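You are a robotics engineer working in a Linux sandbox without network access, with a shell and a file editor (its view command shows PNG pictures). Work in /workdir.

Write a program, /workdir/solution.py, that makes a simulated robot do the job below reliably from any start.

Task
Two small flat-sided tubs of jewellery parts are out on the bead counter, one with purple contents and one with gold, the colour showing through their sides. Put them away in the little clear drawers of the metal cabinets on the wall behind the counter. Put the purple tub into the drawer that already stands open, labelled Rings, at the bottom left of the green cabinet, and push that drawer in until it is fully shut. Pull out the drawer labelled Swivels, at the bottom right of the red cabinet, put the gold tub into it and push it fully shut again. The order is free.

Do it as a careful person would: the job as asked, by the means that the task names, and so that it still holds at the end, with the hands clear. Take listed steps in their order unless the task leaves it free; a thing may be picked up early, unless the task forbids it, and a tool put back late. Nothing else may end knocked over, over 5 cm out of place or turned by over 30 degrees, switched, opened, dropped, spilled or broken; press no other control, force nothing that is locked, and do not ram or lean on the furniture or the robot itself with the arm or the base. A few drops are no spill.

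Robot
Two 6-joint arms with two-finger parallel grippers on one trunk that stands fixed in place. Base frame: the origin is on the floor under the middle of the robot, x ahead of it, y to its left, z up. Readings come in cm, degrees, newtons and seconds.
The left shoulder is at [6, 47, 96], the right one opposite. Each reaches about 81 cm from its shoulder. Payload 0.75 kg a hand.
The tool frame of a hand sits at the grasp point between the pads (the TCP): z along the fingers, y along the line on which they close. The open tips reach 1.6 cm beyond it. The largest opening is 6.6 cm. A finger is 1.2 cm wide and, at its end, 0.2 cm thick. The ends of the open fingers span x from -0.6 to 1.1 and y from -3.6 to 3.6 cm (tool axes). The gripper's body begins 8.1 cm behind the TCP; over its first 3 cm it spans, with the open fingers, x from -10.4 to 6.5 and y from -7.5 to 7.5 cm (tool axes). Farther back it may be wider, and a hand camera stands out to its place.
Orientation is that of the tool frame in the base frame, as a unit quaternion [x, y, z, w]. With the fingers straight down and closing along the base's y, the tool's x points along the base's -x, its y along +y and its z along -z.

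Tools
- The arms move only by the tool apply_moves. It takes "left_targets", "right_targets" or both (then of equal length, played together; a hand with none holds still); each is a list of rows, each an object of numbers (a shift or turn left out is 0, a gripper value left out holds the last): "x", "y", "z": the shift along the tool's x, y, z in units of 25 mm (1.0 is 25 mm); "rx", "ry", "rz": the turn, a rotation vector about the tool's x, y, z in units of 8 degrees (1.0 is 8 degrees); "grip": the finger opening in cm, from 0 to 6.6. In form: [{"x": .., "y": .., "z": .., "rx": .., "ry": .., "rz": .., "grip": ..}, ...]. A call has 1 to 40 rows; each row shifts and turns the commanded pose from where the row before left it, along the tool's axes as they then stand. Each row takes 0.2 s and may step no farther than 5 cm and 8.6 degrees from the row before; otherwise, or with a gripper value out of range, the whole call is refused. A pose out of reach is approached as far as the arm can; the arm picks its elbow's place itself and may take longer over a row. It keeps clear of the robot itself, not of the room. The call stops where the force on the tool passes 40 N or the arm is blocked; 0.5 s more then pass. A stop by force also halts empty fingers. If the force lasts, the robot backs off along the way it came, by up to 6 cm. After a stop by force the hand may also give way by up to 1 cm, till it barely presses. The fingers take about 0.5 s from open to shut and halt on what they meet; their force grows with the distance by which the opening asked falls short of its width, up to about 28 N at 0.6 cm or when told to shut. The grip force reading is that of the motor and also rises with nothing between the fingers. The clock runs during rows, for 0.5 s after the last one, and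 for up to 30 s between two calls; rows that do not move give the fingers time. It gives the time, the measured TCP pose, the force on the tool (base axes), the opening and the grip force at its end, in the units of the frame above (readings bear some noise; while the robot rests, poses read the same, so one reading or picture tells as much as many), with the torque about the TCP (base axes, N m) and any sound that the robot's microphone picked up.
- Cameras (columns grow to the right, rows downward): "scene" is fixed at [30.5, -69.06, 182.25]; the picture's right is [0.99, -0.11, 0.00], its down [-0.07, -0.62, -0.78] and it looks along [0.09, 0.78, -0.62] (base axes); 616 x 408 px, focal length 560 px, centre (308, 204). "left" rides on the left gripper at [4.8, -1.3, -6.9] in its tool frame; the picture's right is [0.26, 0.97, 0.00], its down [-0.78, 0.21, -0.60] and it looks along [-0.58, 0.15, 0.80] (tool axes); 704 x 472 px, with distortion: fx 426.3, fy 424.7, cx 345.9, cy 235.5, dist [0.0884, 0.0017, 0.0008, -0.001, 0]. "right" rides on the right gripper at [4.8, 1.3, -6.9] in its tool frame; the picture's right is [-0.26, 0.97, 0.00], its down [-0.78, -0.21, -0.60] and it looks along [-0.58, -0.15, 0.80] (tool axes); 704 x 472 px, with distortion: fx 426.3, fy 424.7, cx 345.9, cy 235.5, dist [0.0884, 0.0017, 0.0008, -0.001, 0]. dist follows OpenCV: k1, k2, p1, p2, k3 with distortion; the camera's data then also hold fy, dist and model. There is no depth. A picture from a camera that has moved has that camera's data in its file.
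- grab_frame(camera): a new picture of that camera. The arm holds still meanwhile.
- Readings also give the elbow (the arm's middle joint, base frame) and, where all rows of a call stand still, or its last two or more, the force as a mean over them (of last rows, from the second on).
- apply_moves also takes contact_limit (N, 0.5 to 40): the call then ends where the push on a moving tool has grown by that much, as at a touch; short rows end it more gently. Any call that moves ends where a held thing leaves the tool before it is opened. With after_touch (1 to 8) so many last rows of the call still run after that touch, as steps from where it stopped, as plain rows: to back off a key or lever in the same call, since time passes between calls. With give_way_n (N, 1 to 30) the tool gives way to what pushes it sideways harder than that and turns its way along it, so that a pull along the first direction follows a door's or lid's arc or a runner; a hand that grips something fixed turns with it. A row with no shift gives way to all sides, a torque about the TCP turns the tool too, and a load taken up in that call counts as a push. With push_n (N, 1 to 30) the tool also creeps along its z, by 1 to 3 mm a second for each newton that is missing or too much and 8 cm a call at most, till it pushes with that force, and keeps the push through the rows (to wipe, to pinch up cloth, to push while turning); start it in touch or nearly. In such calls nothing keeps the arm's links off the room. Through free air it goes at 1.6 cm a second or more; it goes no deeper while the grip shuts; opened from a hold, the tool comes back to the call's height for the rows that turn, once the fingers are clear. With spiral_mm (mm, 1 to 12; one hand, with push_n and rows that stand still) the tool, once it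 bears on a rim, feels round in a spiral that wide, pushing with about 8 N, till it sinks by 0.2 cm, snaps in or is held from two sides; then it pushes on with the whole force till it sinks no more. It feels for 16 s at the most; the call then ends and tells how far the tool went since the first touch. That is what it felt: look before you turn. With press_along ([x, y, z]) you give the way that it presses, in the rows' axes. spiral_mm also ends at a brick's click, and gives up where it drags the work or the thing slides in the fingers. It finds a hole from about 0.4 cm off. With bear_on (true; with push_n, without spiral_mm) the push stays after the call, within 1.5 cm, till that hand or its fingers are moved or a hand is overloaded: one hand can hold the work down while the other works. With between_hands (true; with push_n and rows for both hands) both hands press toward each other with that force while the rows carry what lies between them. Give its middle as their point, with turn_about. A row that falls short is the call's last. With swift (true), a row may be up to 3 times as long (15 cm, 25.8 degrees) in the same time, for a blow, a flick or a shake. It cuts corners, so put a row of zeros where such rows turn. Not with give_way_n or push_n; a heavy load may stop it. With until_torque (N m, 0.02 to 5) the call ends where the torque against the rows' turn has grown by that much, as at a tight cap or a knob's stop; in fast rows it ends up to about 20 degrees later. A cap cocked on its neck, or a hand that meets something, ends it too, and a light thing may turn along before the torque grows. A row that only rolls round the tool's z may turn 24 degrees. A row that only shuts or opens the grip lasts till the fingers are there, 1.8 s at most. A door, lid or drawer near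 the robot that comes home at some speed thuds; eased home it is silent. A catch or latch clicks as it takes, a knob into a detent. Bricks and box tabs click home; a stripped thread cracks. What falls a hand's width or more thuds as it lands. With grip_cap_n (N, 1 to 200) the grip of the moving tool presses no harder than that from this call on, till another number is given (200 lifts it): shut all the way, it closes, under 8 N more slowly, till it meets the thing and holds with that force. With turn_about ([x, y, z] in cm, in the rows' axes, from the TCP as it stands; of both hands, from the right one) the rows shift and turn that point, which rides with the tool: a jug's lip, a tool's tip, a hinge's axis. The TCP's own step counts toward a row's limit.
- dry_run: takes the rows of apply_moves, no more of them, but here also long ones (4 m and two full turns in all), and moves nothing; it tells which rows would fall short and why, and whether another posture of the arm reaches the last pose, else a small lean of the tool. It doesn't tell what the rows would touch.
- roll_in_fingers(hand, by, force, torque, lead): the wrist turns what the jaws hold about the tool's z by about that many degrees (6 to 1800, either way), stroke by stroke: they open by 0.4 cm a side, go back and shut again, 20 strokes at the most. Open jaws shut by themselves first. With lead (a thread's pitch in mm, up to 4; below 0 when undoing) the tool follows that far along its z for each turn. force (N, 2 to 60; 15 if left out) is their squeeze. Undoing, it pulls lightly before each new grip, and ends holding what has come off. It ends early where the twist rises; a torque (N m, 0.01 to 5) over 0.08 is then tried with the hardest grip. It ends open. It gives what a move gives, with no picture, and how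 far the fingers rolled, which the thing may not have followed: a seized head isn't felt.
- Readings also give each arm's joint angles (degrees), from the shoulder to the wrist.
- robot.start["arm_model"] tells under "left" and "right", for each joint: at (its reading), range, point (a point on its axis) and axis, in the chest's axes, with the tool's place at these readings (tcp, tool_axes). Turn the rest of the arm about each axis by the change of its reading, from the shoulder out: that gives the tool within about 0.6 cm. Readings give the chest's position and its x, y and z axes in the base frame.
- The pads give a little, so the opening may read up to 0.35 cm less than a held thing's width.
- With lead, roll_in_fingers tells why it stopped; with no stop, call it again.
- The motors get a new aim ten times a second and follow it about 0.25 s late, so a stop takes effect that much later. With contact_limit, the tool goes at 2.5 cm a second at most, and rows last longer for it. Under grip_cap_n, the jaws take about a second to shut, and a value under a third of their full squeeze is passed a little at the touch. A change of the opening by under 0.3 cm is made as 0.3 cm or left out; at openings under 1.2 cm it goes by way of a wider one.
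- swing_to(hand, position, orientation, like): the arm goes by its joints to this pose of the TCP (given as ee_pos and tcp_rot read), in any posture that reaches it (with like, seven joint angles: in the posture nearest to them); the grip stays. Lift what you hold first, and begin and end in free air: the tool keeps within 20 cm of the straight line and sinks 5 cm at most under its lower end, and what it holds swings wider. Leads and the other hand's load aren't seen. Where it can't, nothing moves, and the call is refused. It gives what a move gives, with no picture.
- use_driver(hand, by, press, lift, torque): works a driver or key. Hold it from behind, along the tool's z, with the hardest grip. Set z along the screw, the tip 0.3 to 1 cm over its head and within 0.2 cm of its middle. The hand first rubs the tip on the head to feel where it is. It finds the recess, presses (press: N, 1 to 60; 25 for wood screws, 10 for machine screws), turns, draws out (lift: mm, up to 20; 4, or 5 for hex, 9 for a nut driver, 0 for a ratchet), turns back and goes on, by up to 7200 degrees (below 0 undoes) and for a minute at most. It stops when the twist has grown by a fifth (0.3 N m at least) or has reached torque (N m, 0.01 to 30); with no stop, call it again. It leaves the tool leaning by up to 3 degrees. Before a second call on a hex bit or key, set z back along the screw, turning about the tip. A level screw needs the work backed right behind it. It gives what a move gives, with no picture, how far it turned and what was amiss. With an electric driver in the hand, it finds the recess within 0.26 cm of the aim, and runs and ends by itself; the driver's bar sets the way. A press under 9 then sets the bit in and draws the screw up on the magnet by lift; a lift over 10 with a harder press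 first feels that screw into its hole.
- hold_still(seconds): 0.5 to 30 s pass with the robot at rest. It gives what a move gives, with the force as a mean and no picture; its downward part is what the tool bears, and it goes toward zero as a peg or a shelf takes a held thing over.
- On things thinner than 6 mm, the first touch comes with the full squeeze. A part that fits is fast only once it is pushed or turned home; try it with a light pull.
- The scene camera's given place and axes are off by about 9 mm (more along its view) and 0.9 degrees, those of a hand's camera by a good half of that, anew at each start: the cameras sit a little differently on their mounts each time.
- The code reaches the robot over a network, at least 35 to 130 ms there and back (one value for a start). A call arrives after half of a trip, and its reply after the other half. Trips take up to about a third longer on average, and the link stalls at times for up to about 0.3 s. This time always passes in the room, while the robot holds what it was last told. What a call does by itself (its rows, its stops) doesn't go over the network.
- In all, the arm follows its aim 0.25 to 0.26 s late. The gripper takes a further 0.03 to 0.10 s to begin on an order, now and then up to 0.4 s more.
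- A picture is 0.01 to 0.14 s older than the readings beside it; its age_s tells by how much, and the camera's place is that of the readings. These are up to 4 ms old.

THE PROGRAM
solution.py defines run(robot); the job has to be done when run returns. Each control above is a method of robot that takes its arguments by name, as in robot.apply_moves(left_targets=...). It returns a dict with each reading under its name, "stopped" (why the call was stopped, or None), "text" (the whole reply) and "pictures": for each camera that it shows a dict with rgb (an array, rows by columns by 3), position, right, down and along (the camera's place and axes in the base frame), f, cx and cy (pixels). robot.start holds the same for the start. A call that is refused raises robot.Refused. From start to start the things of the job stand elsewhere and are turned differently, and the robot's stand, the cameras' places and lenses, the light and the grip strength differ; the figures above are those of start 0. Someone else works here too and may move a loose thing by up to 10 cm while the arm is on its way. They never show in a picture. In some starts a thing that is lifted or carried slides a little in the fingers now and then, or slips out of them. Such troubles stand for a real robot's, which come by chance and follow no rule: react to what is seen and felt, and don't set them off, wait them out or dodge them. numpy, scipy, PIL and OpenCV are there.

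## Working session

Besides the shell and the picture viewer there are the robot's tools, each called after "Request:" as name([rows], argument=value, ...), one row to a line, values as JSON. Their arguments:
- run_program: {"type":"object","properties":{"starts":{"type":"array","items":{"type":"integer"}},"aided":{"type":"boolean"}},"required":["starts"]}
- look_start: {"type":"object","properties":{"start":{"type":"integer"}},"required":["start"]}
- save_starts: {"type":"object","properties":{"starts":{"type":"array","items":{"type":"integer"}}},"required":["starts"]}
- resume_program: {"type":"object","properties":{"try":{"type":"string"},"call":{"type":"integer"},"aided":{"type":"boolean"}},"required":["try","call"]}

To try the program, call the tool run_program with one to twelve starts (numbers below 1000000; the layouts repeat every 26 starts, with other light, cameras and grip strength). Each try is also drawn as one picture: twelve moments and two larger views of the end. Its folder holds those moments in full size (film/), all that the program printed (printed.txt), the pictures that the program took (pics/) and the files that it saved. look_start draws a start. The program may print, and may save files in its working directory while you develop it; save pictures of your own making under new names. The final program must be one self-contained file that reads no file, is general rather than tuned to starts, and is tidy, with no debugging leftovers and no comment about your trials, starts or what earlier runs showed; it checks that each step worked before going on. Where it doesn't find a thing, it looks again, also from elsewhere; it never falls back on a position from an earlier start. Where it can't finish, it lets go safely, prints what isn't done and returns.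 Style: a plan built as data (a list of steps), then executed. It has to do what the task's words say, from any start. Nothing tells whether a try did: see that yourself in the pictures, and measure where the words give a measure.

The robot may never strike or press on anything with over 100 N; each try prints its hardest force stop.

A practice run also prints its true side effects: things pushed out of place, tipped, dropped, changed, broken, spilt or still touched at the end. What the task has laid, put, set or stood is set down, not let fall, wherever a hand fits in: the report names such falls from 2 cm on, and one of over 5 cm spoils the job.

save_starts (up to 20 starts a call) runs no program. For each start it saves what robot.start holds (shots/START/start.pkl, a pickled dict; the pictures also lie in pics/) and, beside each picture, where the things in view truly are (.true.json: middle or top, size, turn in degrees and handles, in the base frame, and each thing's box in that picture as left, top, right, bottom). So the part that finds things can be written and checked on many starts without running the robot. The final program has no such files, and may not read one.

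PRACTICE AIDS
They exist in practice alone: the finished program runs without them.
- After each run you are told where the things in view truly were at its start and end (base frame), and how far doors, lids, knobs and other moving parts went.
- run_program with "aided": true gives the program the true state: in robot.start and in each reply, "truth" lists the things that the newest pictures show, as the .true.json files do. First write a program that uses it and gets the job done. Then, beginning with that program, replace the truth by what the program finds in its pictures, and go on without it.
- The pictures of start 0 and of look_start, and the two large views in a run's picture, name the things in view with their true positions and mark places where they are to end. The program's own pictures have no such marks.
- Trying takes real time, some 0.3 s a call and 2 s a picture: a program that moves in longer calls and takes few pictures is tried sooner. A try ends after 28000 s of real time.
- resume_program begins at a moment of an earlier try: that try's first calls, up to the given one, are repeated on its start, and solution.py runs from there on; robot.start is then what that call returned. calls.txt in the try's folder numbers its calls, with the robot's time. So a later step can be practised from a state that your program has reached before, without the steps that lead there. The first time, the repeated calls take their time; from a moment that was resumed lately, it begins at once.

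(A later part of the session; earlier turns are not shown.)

View /workdir/dev/fail_15234.png

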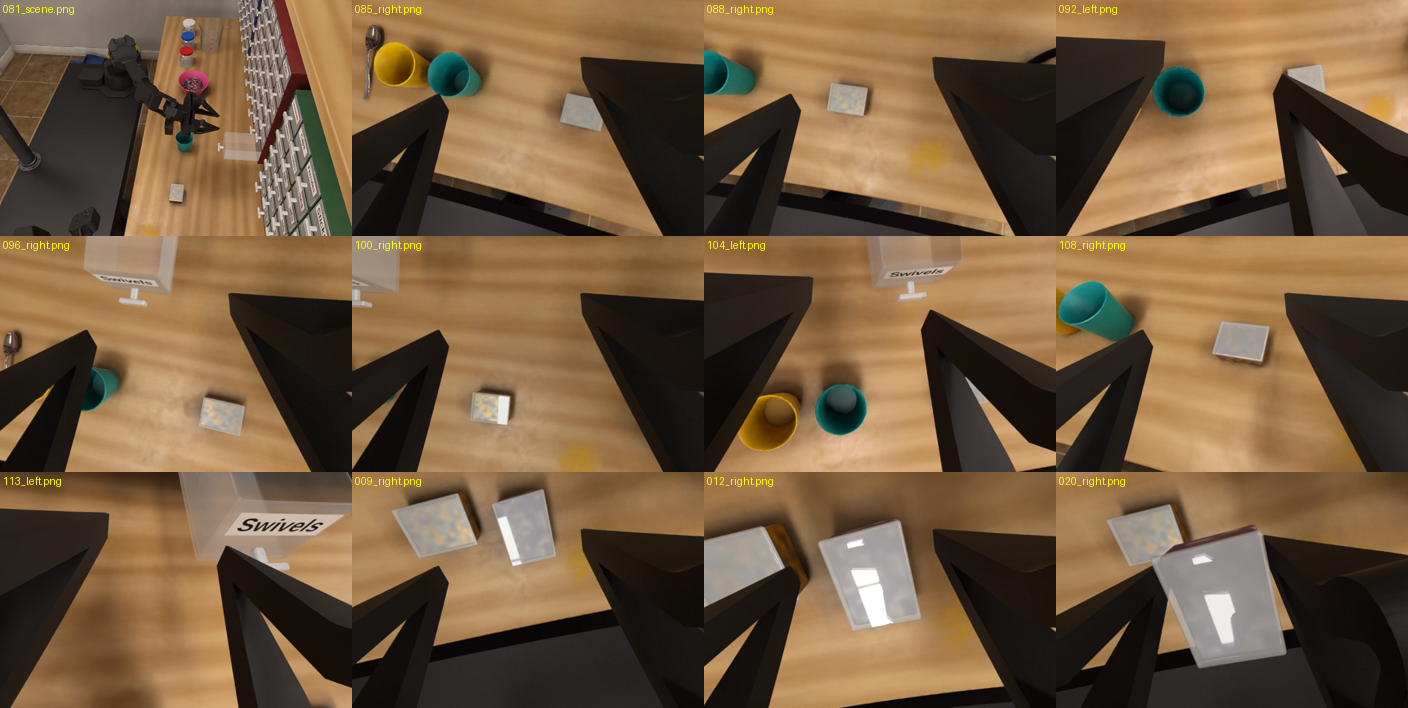

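```bash
cd /workdir; ls; ls runs | tail -20; cat dev/off48752.py; wc -l src/*.py
```

```text
__pycache__
dev
mk.sh
pics
runs
shots
solution.py
src
src_v1
src_v2
src_v3
src_v4
src_v5
start0
tab.py
029_start640007
029_start777777
029_start904512
030_start1040
030_start1049
030_start1061
030_start48752
031_start48752
032_start123457
032_start15234
032_start200002
032_start356789
032_start410555
032_start562018
032_start699999
032_start7001
032_start731245
032_start842106
032_start88113
032_start990017
import sys, json, glob, numpy as np
from PIL import Image
sys.path.insert(0,'/workdir/dev')
import solution_run029 as S
np.set_printoptions(precision=1, suppress=True)
d='/workdir/runs/029_start48752/pics/'
def load(n):
    p=json.load(open(d+n+'.json')); p['rgb']=np.array(Image.open(d+n+'.png').convert('RGB')); return S.View(p)
v=load('001_scene'); cam=v.room_camera({"Rings":11.5,"Swivels":0.0},0.6)
def show(n,v):
    out=[]
    for tub in v.tubs():
        camera=np.linalg.inv(tub)@v.camera; E=S.LID_EDGES
        top=v.pixels(E['point'],camera); foot=v.pixels(E['point']-0.15*E['out']-S.TUB_HEIGHT*S.Z,camera)
        band=((foot-top)*v.normals(E,camera)).sum(axis=1)
        out.append(f"{tub[:3,3]} {v.colour(tub)} band {band.max():.1f}px")
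    print(n,out)
for n in ('002_scene','022_scene','027_scene','034_scene','037_scene'):
    v=load(n); v.camera=cam; show(n,v)
for n in ('008_right','026_right','029_right','033_right','036_right','039_right','042_right'):
    v=load(n); v.camera=S.shifted(v.camera,22.8*S.Y); show(n,v)
  157 src/a_geo.py
  518 src/b_vis.py
  240 src/c_arm.py
  239 src/d_room.py
  439 src/e_job.py
   82 src/z_dev.py
 1675 total
```

```bash
cd /workdir; cat src/e_job.py
```

```text
# ---------------------------------------------------------------- the steps

class Job:
    """The steps of the plan. Each checks its own outcome and raises Trouble if it is wrong."""

    def __init__(self, robot):
        self.robot, self.room = robot, Room()
        self.arms = [Arm(robot, side) for side in ("left", "right")]
        self.working = self.scene_camera = None
        self.lifted, self.stowed = set(), set()

    # ---- looking

    def scene(self):
        """A new picture of the scene camera, without the hands and forearms."""
        view = View(self.robot.grab_frame(camera="scene")["pictures"]["scene"])
        if self.scene_camera is not None:
            view.camera = self.scene_camera
        for arm in self.arms:
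            for centre, radius in zip(*arm.balls(arm.read())):
                view.hide(centre + 0.8 * radius * CUBE, view.camera)
        return view

    def survey(self):
        """Fix the room frame by the cabinets, as the scene camera or else a hand sees them."""
        scene = self.scene()
        self.scene_camera = scene.room_camera(self.room.outs, aim=0.6)
        if self.scene_camera is not None:
            shift = offset(scene.camera, self.scene_camera)[:3] * (0.5, 1, 0)
        else:
            shift = self.survey_by_hand()
            self.scene_camera = shifted(scene.camera, shift)
        for arm in self.arms:
            arm.error[6:] = shift

    def survey_by_hand(self):
        """The shift into the room frame, from the first lookout that shows the open drawer."""
        for y, arm in itertools.product((25, 12, 38, 31, 18), self.arms):
            side, start = np.sign(arm.shoulder[1]), arm.read()
            lookout = arm.joints_for(pointing(-side * 15, 70, at=(44, side * y, 124)))
            arm.follow(joint_path(start, lookout))
            view = arm.view()
            camera = view.room_camera(self.room.outs, aim=2.0)
            arm.follow(joint_path(lookout, start))
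            if camera is not None:
                return offset(view.camera, camera)[:3] * Y
        raise Trouble("the cabinets are not in view")

    def measure(self, arm, view, drawer):
        """Locate a hand by the cabinets and measure a drawer. Tells whether the picture served."""
        outs = self.room.outs
        out = arm.locate(view, outs, drawer)
        if out is not None and drawer and arm.held is None:
            rough = view.drawer_out(drawer)
            if rough is None:
                return False
            if abs(rough - out) > 0.3:
                out = arm.locate(view, {**outs, drawer: rough}, drawer)
        if out is not None and drawer:
            outs[drawer] = float(np.clip(out, 0, TRAVEL))
        return out is not None

    def look(self, arm, drawer=None):
        """Take a picture and measure it; if it does not serve, look again from farther back."""
        for _ in range(3):
            view = arm.view()
            if self.measure(arm, view, drawer):
                return view
            arm.line(arm.above(shifted(arm.tool(), -2.5 * X), 2))
        raise Trouble(f"the {arm.side} camera does not make out the cabinets")

    def face(self, arm, drawer):
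        """Bring a hand to where it overlooks a drawer, or as near as it reaches, and look."""
        self.make_room(arm)
        toward = np.sign(arm.shoulder[1] + arm.error[7] - DRAWER_Y[drawer])
        for aside in range(0, 60, 4):
            at = (50, DRAWER_Y[drawer] + toward * aside, 113)
            for heading in (0, 8, 16):
                goal = pointing(-toward * heading, 66, at=at)
                if arm.reaches(goal, slack=5):
                    self.travel(arm, goal)
                    return self.look(arm, drawer if aside < 10 else None)
        raise Trouble(f"the {arm.side} arm cannot face the cabinets")

    def views_over(self, x, y, ahead, tilt, height):
        """A hand's picture of a place on the counter, and the scene's, if the hand gets there."""
        arm = self.nearest(y)
        self.ready(arm)
        heading = np.degrees(np.arctan2(y - arm.shoulder[1] - arm.error[7], x)) / 2
        at = np.array([x, y, 100]) + turn("z", heading) @ (ahead * X)
        goal = arm.above(pointing(heading, tilt, at=at), height)
        if arm.reaches(goal) and self.room.clearance(*arm.balls(arm.joints_for(goal))) > 1:
            self.travel(arm, goal)
            yield arm.view()
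            yield self.scene()

    def views_of_counter(self):
        """Pictures from the scene camera, from all over the counter, and of each tub's sides."""
        yield self.scene()
        for x, y in itertools.product((37, 48), (7, -7, 21)):
            yield from self.views_over(x, y, ahead=0, tilt=38, height=14)
        for (ahead, tilt), tub in itertools.product(((-8, 60), (8, 14)), self.room.tubs):
            yield from self.views_over(*tub[:2, 3], ahead, tilt, height=4)

    def find(self, colour):
        """The pose of the tub of this colour on the counter, as seen or by ruling out the other."""
        told = []
        for count, view in enumerate(self.views_of_counter()):
            seen = self.room.take_in(view, afresh=count == 0)
            told = [(tub, view.colour(tub)) for tub in seen] + told
            tubs = self.room.tubs
            colours = [next((hue for old, hue in told if hue and apart(old, tub) < 4), None)
                       for tub in tubs]
            if colours.count(colour) == 1:
                return tubs[colours.index(colour)]
            all_seen = len(tubs) + len(self.stowed) == 2
            if all_seen and colours.count(None) == 1 and colour not in colours:
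                return tubs[colours.index(None)]
        raise Trouble(f"the {colour} tub cannot be made out on the counter")

    # ---- moving about

    def nearest(self, y):
        return min(self.arms, key=lambda arm: abs(arm.shoulder[1] + arm.error[7] - y))

    def other(self, arm):
        return self.arms[arm is self.arms[0]]

    def travel(self, arm, goal):
        travel(arm, arm.joints_for(goal), self.room, self.other(arm))

    def park(self, arm):
        """Fold an arm back over its own side, unless it is there."""
        joints = arm.read()
        if abs(joints[0]) > 12 or arm.tool()[0, 3] > 36:
            travel(arm, np.r_[0, -22, 85, 0, 100, joints[5]], self.room, self.other(arm))

    def make_room(self, arm):
        self.park(self.other(arm))
        self.working = arm

    def ready(self, arm):
        """Clear the way for an arm, and locate its hand if that has not been done."""
        self.make_room(arm)
        if not arm.located:
            self.face(arm, "Rings")

    def rest(self):
        for arm in self.arms:
            self.park(arm)

    # ---- tubs

    def choose(self, tub, drawer):
        """The best grasp of a tub, and where to set it down if it cannot go straight to the drawer.

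        A tipped tub is righted by quarter turns: first onto its end, and then onto its bottom.
        """
        arms, room, rest = self.arms, self.room, rest_of(tub)
        placing = {(arm, style): best_placing(arm, hold(style), drawer, room.outs[drawer])[1]
                   for arm in arms for style in STOWING_STYLES}

        def stowing(tub):
            return [grasp._replace(cost=grasp.cost + placing[grasp.arm, grasp.style])
                    for grasp in grasps(arms, tub, room, STOWING_STYLES)]

        def turning(tub):
            return grasps(arms, tub, room, TURNING_STYLES)

        def from_lid_side(tub):
            return [grasp for grasp in turning(tub) if grasp.held[2, 2] < -0.6]

        def least(options):
            return lambda spot: min((grasp.cost for grasp in options(spot)), default=np.inf)

        movable = grasps(arms, tub, room, MOVING_STYLES)
        if rest == "upright":
            direct, cost = stowing(tub), least(stowing)(tub)
            choice = None
            if cost > min(placing.values()) + 1.0:
                choice = best_move(movable, tub, room, "upright", least(stowing), cost - 0.8)
            if choice is None and cost < np.inf:
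                choice = min(direct, key=lambda grasp: grasp.cost), None
        elif rest == "on end":
            choice = (best_move(from_lid_side(tub), tub, room, "upright", least(stowing))
                      or best_move(movable, tub, room, rest, least(from_lid_side)))
        else:
            choice = (best_move(turning(tub), tub, room, "on end", least(from_lid_side))
                      or best_move(movable, tub, room, rest, least(turning)))
        if choice is None:
            raise Trouble("the tub is out of reach")
        return choice

    def pick(self, colour, drawer, tub):
        """Take a tub off the counter. Gives the arm, and where to set the tub down, if need be."""
        for _ in range(8):
            grasp, spot = self.choose(tub, drawer)
            arm, hover = grasp.arm, grasp.arm.above(grasp.tool, 12)
            self.ready(arm)
            miss = offset(arm.tool(), hover)
            away = np.linalg.norm(miss[:3]) > 3 or np.linalg.norm(miss[3:]) > 25
            if away or arm.opening() < WIDE - 0.2:
                arm.grip(WIDE)
                self.travel(arm, hover)
                seen = self.room.take_in(arm.view())
                near = [new for new in seen if apart(new, tub) < 3.5]
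                tub = near[0] if near else self.find(colour)
            elif self.take(grasp, colour):
                return arm, spot
            else:
                tub = self.find(colour)
        raise Trouble(f"the {colour} tub could not be taken")

    def take(self, grasp, colour):
        """Come down on a tub, watching it, and lift it. Tells whether it was still there."""
        arm, tool = grasp.arm, grasp.tool
        for _ in range(4):
            arm.settle(shifted(tool, 3.5 * Z), within=(0.2, 0.2, 0.5))
            tub = arm.view().tub_near(tool @ grasp.held)
            if tub is None:
                arm.line(arm.above(tool, 12))
                return False
            change = offset(tool @ grasp.held, tub)
            tool = tub @ np.linalg.inv(grasp.held)
            if np.abs(change[:3]).max() < 0.5 and abs(change[5]) < 4:
                break
        arm.line(shifted(tool, 0.6 * Z), step=0.8)
        arm.settle(tool, within=(0.2, 0.2, 0.2))
        arm.grip(0)
        self.lifted.add(colour)
        if not arm.grips(grasp.held):
            raise Trouble(f"the fingers closed to {arm.opening():.1f} cm, not on the {colour} tub")
        arm.held = np.linalg.inv(arm.tool()) @ tub
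        arm.grasp = grasp._replace(tool=arm.tool(), held=arm.held)
        self.room.forget(tub)
        arm.line(shifted(tool, 4 * Z), step=1.0)
        arm.line(arm.above(tool, 12))
        if rest_of(tub) == "upright":
            view = arm.view()
            self.check_hold(arm, view)
            if view.colour(arm.tool() @ arm.held) not in (colour, None):
                raise Trouble(f"the tub in the hand is not the {colour} one")
        return True

    def check_hold(self, arm, view):
        """Measure how the tub lies in the fingers now."""
        held = arm.held_tub(view, arm.held) if arm.grips(arm.held) else None
        if held is None:
            raise Trouble("the tub is not in the fingers as it should be")
        arm.held = held

    def set_down(self, arm, spot):
        """Set the held tub on the counter at this pose, and let go.

        A tub that has swung down in the fingers is stood on its low end and laid over about it.
        """
        held = arm.grasp.held
        tool = spot @ np.linalg.inv(held)
        self.travel(arm, arm.above(tool, 12))
        swing = 0
        if rest_of(spot) == "upright":
            now = arm.held_tub(arm.view(), arm.held)
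            swing = 80 if now is None else np.linalg.norm(offset(held, now)[3:])
            tool = spot @ np.linalg.inv(now) if swing < 10 else tool
        if swing < 10:
            arm.line(shifted(tool, 4 * Z))
            arm.line(shifted(tool, 1.0 * Z), step=1.0)
            arm.line(shifted(tool, -0.5 * Z), step=0.4, touching=True)
        else:
            lever = (spot[:3, 3] - placed(tool, GRIP_POINT)) * (1, 1, 0)
            length = np.linalg.norm(lever) + TUB_LENGTH / 2
            for angle in np.radians(np.linspace(min(3 * swing, 80), 0, 7)):
                arc = length * (np.sin(angle) * Z + (1 - np.cos(angle)) * unit(lever))
                arm.line(shifted(tool, arc + 0.4 * Z), step=0.8, touching=True)
        self.let_go(arm, WIDE)
        arm.line(shifted(tool, 4 * Z), step=1.0)
        arm.line(arm.above(tool, 12))

    def let_go(self, arm, opening):
        arm.grip(opening)
        arm.held = None

    def stow(self, colour, drawer):
        """Put a tub into a drawer, after making sure that it stands fully open."""
        if colour in self.lifted and self.lies_in(self.nearest(DRAWER_Y[drawer]), drawer):
            return self.stowed.add(colour)
        tub = self.find(colour)
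        self.pull(drawer)
        for _ in range(6):
            arm, tub = self.pick(colour, drawer, tub)
            if tub is None:
                break
            self.set_down(arm, tub)
        else:
            raise Trouble(f"no arm can take the {colour} tub to its drawer")
        self.face(arm, drawer)
        for height in (6.5, 3.0):
            tool = self.placing(arm, drawer)
            arm.settle(over_drawer(arm, tool, height), within=(0.3, 0.15, 0.6))
            view = arm.view()
            self.check_hold(arm, view)
            arm.locate(view, self.room.outs, drawer, 0.1)
        tool = self.placing(arm, drawer)
        arm.settle(over_drawer(arm, tool, 1.2), within=(0.3, 0.12, 0.5))
        arm.line(shifted(tool, -0.2 * Z), step=0.4, touching=True)
        self.let_go(arm, RELEASE)
        arm.line(shifted(tool, 3 * Z - 1.5 * X), step=0.8)
        arm.grip(WIDE)
        if not self.lies_in(arm, drawer):
            raise Trouble(f"the {colour} tub is not seen lying in the {drawer} drawer")
        self.stowed.add(colour)

    def placing(self, arm, drawer):
        """The tool pose at which to let go of the held tub in a drawer."""
        tool, _ = best_placing(arm, arm.held, drawer, self.room.outs[drawer])
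        if tool is None:
            raise Trouble("the tub lies badly in the fingers")
        return tool

    def lies_in(self, arm, drawer):
        """Whether a tub lies flat in an open drawer, as seen from either of two places."""
        def shows(view):
            middle = (FRONT_X - self.room.outs[drawer] + 6, DRAWER_Y[drawer], FLOOR_Z + TUB_HEIGHT)
            tub, fit = view.fit_lid(pose(middle), spread(1.2, 0.4, 0.25, 2, 2, 5), view.camera)
            return fit.count > 50 and fit.share > 0.72 and slant(tub) < 10

        if shows(self.face(arm, drawer)):
            return True
        arm.line(arm.above(arm.tool(), 3))
        return shows(self.look(arm, drawer))

    # ---- drawers

    def pull(self, drawer):
        """Pinch a drawer's handle by its ends and draw the drawer out, unless it is out."""
        arm = self.nearest(DRAWER_Y[drawer])
        self.face(arm, drawer)
        bar, end = HANDLE_X - self.room.outs[drawer], HANDLE_X - TRAVEL + 0.2
        if bar - end > 0.6:
            pads = (0.4, 0, TIP_Z - 0.8)
            at = runway(arm, drawer, pads, HANDLE_Z, (bar, end - 2.5), skew_cost=0.03)
            arm.grip(4.8)
            arm.line(shifted(at(bar - 5), 4 * Z))
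            self.look(arm, drawer)
            arm.settle(at(bar - 2.2), within=(0.4, 0.15, 0.2))
            arm.locate(arm.view(), self.room.outs)
            arm.settle(at(bar - 0.6), within=(0.3, 0.2, 0.2))
            arm.settle(at(bar), within=(0.15, 0.25, 0.25))
            arm.grip(0, grip_cap_n=15)
            if abs(arm.opening() - 2 * HANDLE_HALF[1]) > 0.6:
                raise Trouble(f"the fingers closed to {arm.opening():.1f} cm, not on the handle")
            self.room.outs[drawer] = HANDLE_X - end
            arm.line(at(end + 1.5), step=0.8)
            arm.line(at(end), step=0.4, touching=True)
            arm.grip(4.8, grip_cap_n=200)
            arm.line(at(end - 2.5), step=1.0)
            arm.line(shifted(at(end - 2.5), 8 * Z))
            self.face(arm, drawer)
        if self.room.outs[drawer] < TRAVEL - 0.9:
            raise Trouble(f"the {drawer} drawer is only {self.room.outs[drawer]:.1f} cm out")

    def shut(self, drawer):
        """Push a drawer home with the closed fingertips on its label."""
        arm = self.nearest(DRAWER_Y[drawer])
        self.face(arm, drawer)
        front = FRONT_X - self.room.outs[drawer]
        tips = (FINGER[0, 2], 0, TIP_Z)
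        at = runway(arm, drawer, tips, LABEL_Z + 0.4, (front - 2, FRONT_X + 0.6), skew_cost=0.005)
        arm.line(shifted(at(front - 2), 4 * Z))
        for beyond, allowed in ((0.2, 0.05), (0.45, 0.1), (0.7, 0.15)):
            arm.grip(0)
            arm.settle(at(FRONT_X - self.room.outs[drawer] - 1.5), within=(0.5, 0.4, 0.4))
            arm.line(at(FRONT_X - 1.2), step=0.6)
            arm.line(at(FRONT_X + beyond), step=0.12, touching=True)
            self.room.outs[drawer] = 0.0
            arm.line(shifted(at(FRONT_X - 4.5), 2 * Z), step=1.2)
            arm.grip(WIDE)
            self.look(arm, drawer)
            if self.room.outs[drawer] < allowed:
                return arm.line(shifted(at(FRONT_X - 10), 7 * Z))
        raise Trouble(f"the {drawer} drawer still stands {self.room.outs[drawer]:.1f} cm out")

    def recover(self):
        """After a trouble, put a held tub back where it was and take the working hand back."""
        arm = self.working
        if arm is None:
            return
        if arm.held is not None and arm.grips(arm.held):
            arm.line(arm.above(arm.tool(), max(1.0, RIM_Z + 8 - arm.tool()[2, 3])))
            self.set_down(arm, arm.grasp.tool @ arm.grasp.held)
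            return
        in_drawer = arm.tool()[0, 3] > FRONT_X - TRAVEL - 3
        arm.held = None
        arm.grip(RELEASE if in_drawer else WIDE, grip_cap_n=200)
        if in_drawer:
            arm.line(shifted(arm.tool(), 2.5 * Z - 2.5 * X), step=1.0)
        arm.line(arm.above(arm.tool(), 5), step=1.0)
        arm.grip(WIDE)


TRIES = 6
PLAN = [
    ("find the cabinets", Job.survey),
    ("put the purple tub into the Rings drawer", Job.stow, "purple", "Rings"),
    ("shut the Rings drawer", Job.shut, "Rings"),
    ("pull out the Swivels drawer", Job.pull, "Swivels"),
    ("put the gold tub into the Swivels drawer", Job.stow, "gold", "Swivels"),
    ("shut the Swivels drawer", Job.shut, "Swivels"),
    ("take the hands clear", Job.rest),
]


def carry_out(job, words, step, *arguments):
    """Run one step of the plan, trying again after a trouble. Tells whether it is done."""
    for _ in range(TRIES):
        try:
            step(job, *arguments)
            return True
        except Exception as trouble:
            print(f"Trying to {words}: {trouble}.")
        for _ in range(2):
            try:
                job.recover()
                break
            except Exception as trouble:
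                print(f"Letting go and backing off: {trouble}.")
    return False


def run(robot):
    job = Job(robot)
    for index, entry in enumerate(PLAN):
        if not carry_out(job, *entry):
            clear = entry is not PLAN[-1] and carry_out(job, *PLAN[-1])
            left = PLAN[index:-1] if clear else PLAN[index:]
            print("Not done:", "; ".join(words for words, *_ in left) + ".")
            return
    print("Both tubs are put away and both drawers are shut.")
```

```bash
cd /workdir; cat src/d_room.py
```

```text
# ---------------------------------------------------------------- the room, and ways through it

class Room:
    """What is known of the drawers and the counter."""

    CELL = 0.5
    PLACES = np.stack(np.meshgrid(np.arange(10, 66, CELL), np.arange(-45, 55, CELL), COUNTER_Z,
                                  indexing="ij"), axis=-1)[:, :, 0]
    LOW_THINGS_Z = COUNTER_Z + 7
    # Boxes (low corner, high corner, rounding of the upright edges) for the counter, the cabinets,
    # the kettle and the things at the counter's left end.
    BOXES = [((COUNTER_X - 10, -150, 0), (90, 150, COUNTER_Z), 0),
             ((63.9, -150, FRAME_Z), (90, 150, 170), 0),
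             ((32.5, -48, 0), (49.5, -21.8, 110.5), 8.5),
             ((24, 45, 0), (66, 150, 100), 0)]

    def __init__(self):
        self.outs = {"Rings": TRAVEL, "Swivels": 0.0}
        self.tubs = []
        self.bare = np.zeros(self.PLACES.shape[:2], bool)
        self.spare = np.zeros(self.bare.shape)

    def take_in(self, view, afresh=False):
        """Note the tubs and the bare wood that a picture shows, and give those tubs."""
        seen = view.tubs()
        kept = [] if afresh else self.tubs
        self.tubs = seen + [old for old in kept if all(apart(old, new) > 4 for new in seen)]
        beyond_edge = self.PLACES[..., 0] < COUNTER_X + 1.5
        self.bare = view.bare(self.PLACES, seen) | beyond_edge | (self.bare & (not afresh))
        cluttered = cv2.morphologyEx(np.uint8(~self.bare), cv2.MORPH_OPEN, np.ones((3, 3)))
        self.spare = self.CELL * cv2.distanceTransform(1 - cluttered, cv2.DIST_L2, 5)
        return seen

    def forget(self, tub):
        self.tubs = [other for other in self.tubs if apart(other, tub) > 3]

    def clearance(self, centres, radii):
        """The least gap between these balls and the furniture."""
        boxes = list(self.BOXES)
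        for name, out in self.outs.items():
            low, high = drawer_box(name, out)
            handle = (low[0] - 1.9, low[1] + 2, 99.5), (low[0], high[1] - 2, 101)
            boxes += [(low, high, 0), (*handle, 0)]
        low, high, rounding = (np.array(part, float)[:, None] for part in zip(*boxes))
        inset = rounding[..., None] * (X + Y)
        away = centres - np.clip(centres, low + inset, high - inset)
        aside = np.maximum(np.linalg.norm(away[..., :2], axis=2) - rounding, 0)
        return (np.hypot(aside, away[..., 2]) - radii).min()

    def clutter_gap(self, centres, radii):
        """The least gap between these balls and whatever low thing hides the wood."""
        cells = ((centres[:, :2] - self.PLACES[0, 0, :2]) / self.CELL).round().astype(int)
        i, j = np.clip(cells, 0, np.array(self.spare.shape) - 1).T
        over = np.maximum(centres[:, 2] - self.LOW_THINGS_Z, 0)
        return (np.hypot(self.spare[i, j], over) - radii).min()

    def tub_gap(self, centres, radii, but):
        """The least gap between these balls and the tubs, leaving out the one at that pose."""
        gaps = [np.inf]
        for tub in self.tubs:
            if apart(tub, but) > 3:
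                local = placed(np.linalg.inv(tub), centres)
                nearest = np.clip(local, TUB_CORNERS[0], TUB_CORNERS[-1])
                gaps.append((np.linalg.norm(local - nearest, axis=1) - radii).min())
        return min(gaps)

    def free_spots(self, tub, rest):
        """Poses on the counter where this tub could be set down in this rest."""
        for x, y in itertools.product((30, 35, 40), range(-12, 25, 4)):
            centre, radius = np.array([(x, y, COUNTER_Z)]), np.array([5.0])
            if min(self.clutter_gap(centre, radius), self.tub_gap(centre, radius, but=tub)) > 0:
                for heading in range(0, 180 if rest == "upright" else 360, 30):
                    yield resting(rest, x, y, heading)


def joint_path(*stops):
    return np.concatenate([np.linspace(start, end, int(np.abs(end - start).max() / 5) + 2)[1:]
                           for start, end in zip(stops, stops[1:])])


def travel(arm, goal, room, other):
    """Take an arm to these joint readings by the shortest way found that keeps clear."""
    start = arm.read()
    other_centres, other_radii = other.balls(other.read())

    def clearance(joints):
        centres, radii = arm.balls(joints)
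        between = (np.linalg.norm(centres[:, None] - other_centres, axis=2)
                   - radii[:, None] - other_radii)
        over_low_things = (centres[:, 2] - radii).min() - room.LOW_THINGS_Z + 1.5
        return min(room.clearance(centres, radii), between.min() - 2, over_low_things)

    def detour(share, spin, back, up):
        via = start + (goal - start) * np.r_[np.full(5, share), spin]
        return start, arm.joints_for(shifted(arm.tool(via), up * Z - back * X)), goal

    def length(stops):
        return np.linalg.norm(np.diff(stops, axis=0) * (2, 2, 2, 1, 1, 0.5), axis=1).sum()

    margin = min(3.0, clearance(start), clearance(goal)) - 0.5
    slack = min(0, arm.slack(start), arm.slack(goal)) - 0.1
    shapes = itertools.product((0.2, 0.5, 0.8), (0, 0.5, 1), (0, 6, 12), (0, 5, 10, 16))
    for stops in [(start, goal)] + sorted(itertools.starmap(detour, shapes), key=length):
        path = joint_path(*stops)
        if all(arm.slack(joints) > slack and clearance(joints) > margin for joints in path):
            return arm.follow(path)
    raise Trouble(f"the {arm.side} arm finds no clear way")


# ---------------------------------------------------------------- choosing poses

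GRIP_POINT = np.array([0.45, 0, TIP_Z])
RELEASE = TUB_WIDTH + 0.5
FINGER_LINES = np.concatenate([
    np.linspace(*finger_corners(RELEASE, side, FINGER[:2]).reshape(2, 4, 3), 25).reshape(-1, 3)
    for side in (-1, 1)])
Grasp = namedtuple("Grasp", "cost arm tool held style")
# A style of grasp: the fingers' tilt, and where they grip, from the near (-1) to the far end (1).
STOWING_STYLES = [(tilt, 1.0) for tilt in range(0, 31, 5)]
MOVING_STYLES = list(itertools.product((0, 10, 20, 30, 38, 46), (0.0, -0.7, 1.0)))
TURNING_STYLES = [(tilt, -0.8) for tilt in (32, 38, 44, 50)]


def hold(style, up=Z, heading=0):
    """The pose in the tool frame of a tub that is taken in this style with that axis of it up."""
    tilt, where = style
    across = Z if up[1] else Y
    along = np.cross(across, up)
    top = pose(TUB_MIDDLE + up * TUB_SIZE / 2, np.array([along, across, up]).T @ turn("z", heading))
    grip = where * (np.abs(along) @ TUB_SIZE / 2 - 1.0) * X - 1.0 * Z
    return np.linalg.inv(top @ with_point_at(pointing(0, tilt), GRIP_POINT, grip))


def slants(arm, y, tilts):
    """Orientations for work at a drawer, turned and leant to gain reach, and how skew each is."""
    way = np.sign(y - arm.shoulder[1] - arm.error[7])
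    return [(pointing(way * heading, tilt, way * lean), heading + lean)
            for tilt, heading, lean in itertools.product(tilts, range(0, 19, 3), (0, 4, 8, 12))]


def lowest_in_drawer(turned, held, drawer, out):
    """The tool pose that holds a tub as low in the drawer as it goes, and the cost of that.

    The cost is how far the tub's middle still sinks, more if its low end is off the floor.
    """
    corners = placed(turned @ held, TUB_CORNERS)
    fingers = placed(turned, FINGER_LINES)
    inside = FRONT_X - out + 0.2
    sunk = np.vstack([corners, fingers[fingers[:, 2] < fingers[:, 2].min() + 0.3]])
    shift = np.array([inside + 0.8 - corners[:, 0].min(),
                      -(sunk[:, 1].min() + sunk[:, 1].max()) / 2, FLOOR_Z - corners[:, 2].min()])
    fingers += shift
    over_wall = fingers[np.abs(fingers[:, 1]) > INNER_HALF + 0.15, 2].min() - RIM_Z + 0.4
    over_front = fingers[fingers[:, 0] < inside, 2].min(initial=np.inf) - FRONT_Z - FRONT_HALF[1]
    gap = max(0.0, -over_wall, -over_front)
    tub_slant = slant(turned @ held)
    if np.ptp(corners[:, 1]) > 2 * INNER_HALF - 0.8 or tub_slant > 52:
        return None, np.inf
    sink = gap + np.ptp(corners[:, 2]) / 2 - TUB_HEIGHT / 2
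    tight = 0.3 * (np.ptp(corners[:, 1]) - TUB_WIDTH)
    steep = 0.03 * max(0, tub_slant - 44)
    return shifted(turned, shift + gap * Z + DRAWER_Y[drawer] * Y), sink + gap + tight + steep


def over_drawer(arm, tool, height):
    """A placing pose raised by this much, and tilted further if it would be out of reach."""
    for extra in np.linspace(0, 3 * height, 10):
        higher = nudged(tool, (-0.06 * extra, 0, height, 0, -extra, 0))
        if arm.strain(higher) < max(0.2, arm.strain(tool) + 0.05):
            break
    return higher


def best_placing(arm, held, drawer, out):
    """The best tool pose for letting go of this tub in the drawer, and its cost."""
    options = [lowest_in_drawer(turned, held, drawer, out)
               for turned, _ in slants(arm, DRAWER_Y[drawer], range(47, 78, 3))]
    options = [(tool, cost + 1.5 * arm.strain(tool))
               for tool, cost in options if cost < 7 and arm.reaches(tool)]
    return min(options, key=lambda option: option[1], default=(None, np.inf))


def runway(arm, drawer, point, z, xs, skew_cost):
    """Gives pose(x), with this point of the tool at (x, z) before a drawer, in reach at all xs."""
    options = []
    for turned, skew in slants(arm, DRAWER_Y[drawer], range(50, 69, 3)):
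        ends = [with_point_at(turned, point, (x, DRAWER_Y[drawer], z)) for x in xs]
        if arm.reaches(*ends):
            cost = max(map(arm.strain, ends)) + skew_cost * skew + 0.004 * abs(slant(turned) - 121)
            options.append((cost, turned))
    if not options:
        raise Trouble(f"the {drawer} drawer is out of reach")
    turned = min(options, key=lambda option: option[0])[1]
    return lambda x: with_point_at(turned, point, (x, DRAWER_Y[drawer], z))


def effort(arm, tool, room, tub):
    """The cost of this pose of the hand round a tub; it grows near limits and other things."""
    if tool[2, 2] > -0.45:
        return np.inf
    if not arm.reaches(tool, shifted(tool, 4 * Z), arm.above(tool, 12), slack=1.5):
        return np.inf
    joints = arm.joints_for(tool)
    centres, radii = arm.balls(joints)
    clearance = room.clearance(centres[2:], radii[2:])
    if clearance < 0:
        return np.inf
    return (4.0 * max(0, 0.8 - clearance) + 0.4 * max(0, 1.0 - room.clutter_gap(centres, radii))
            + 2.0 * max(0, 0.2 - room.tub_gap(centres, radii, but=tub))
            + 0.02 * max(0, 12 - arm.slack(joints)) + max(0, 3 - arm.slack(joints))
            + 0.4 * arm.strain(tool) + 0.001 * np.abs(joints - arm.read()).max())


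def grasps(arms, tub, room, styles):
    """The ways in which the arms can take a tub, the easiest first."""
    found = []
    for arm, heading, style in itertools.product(arms, (0, 180), styles):
        held = hold(style, upmost(tub), heading)
        tool = tub @ np.linalg.inv(held)
        found.append(Grasp(effort(arm, tool, room, tub), arm, tool, held, style))
    return sorted((grasp for grasp in found if grasp.cost < np.inf), key=lambda grasp: grasp.cost)


def best_move(firsts, tub, room, rest, onward, limit=np.inf):
    """The grasp and the spot with which a tub is best set down in this rest, or None.

    onward(spot) is the cost of going on from there; all told, it has to stay under the limit.
    """
    best, spots = None, [(onward(spot), spot) for spot in room.free_spots(tub, rest)]
    for further, spot in sorted(spots, key=lambda pair: pair[0]):
        for first, heading in itertools.product(firsts, (0, 180)):
            if further + first.cost < limit:
                down = spot @ pose(np.zeros(3), turn("z", heading))
                tool = down @ np.linalg.inv(first.held)
                cost = further + first.cost + effort(first.arm, tool, room, tub)
                if cost < limit:
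                    best, limit = (first, down), cost
    return best
```

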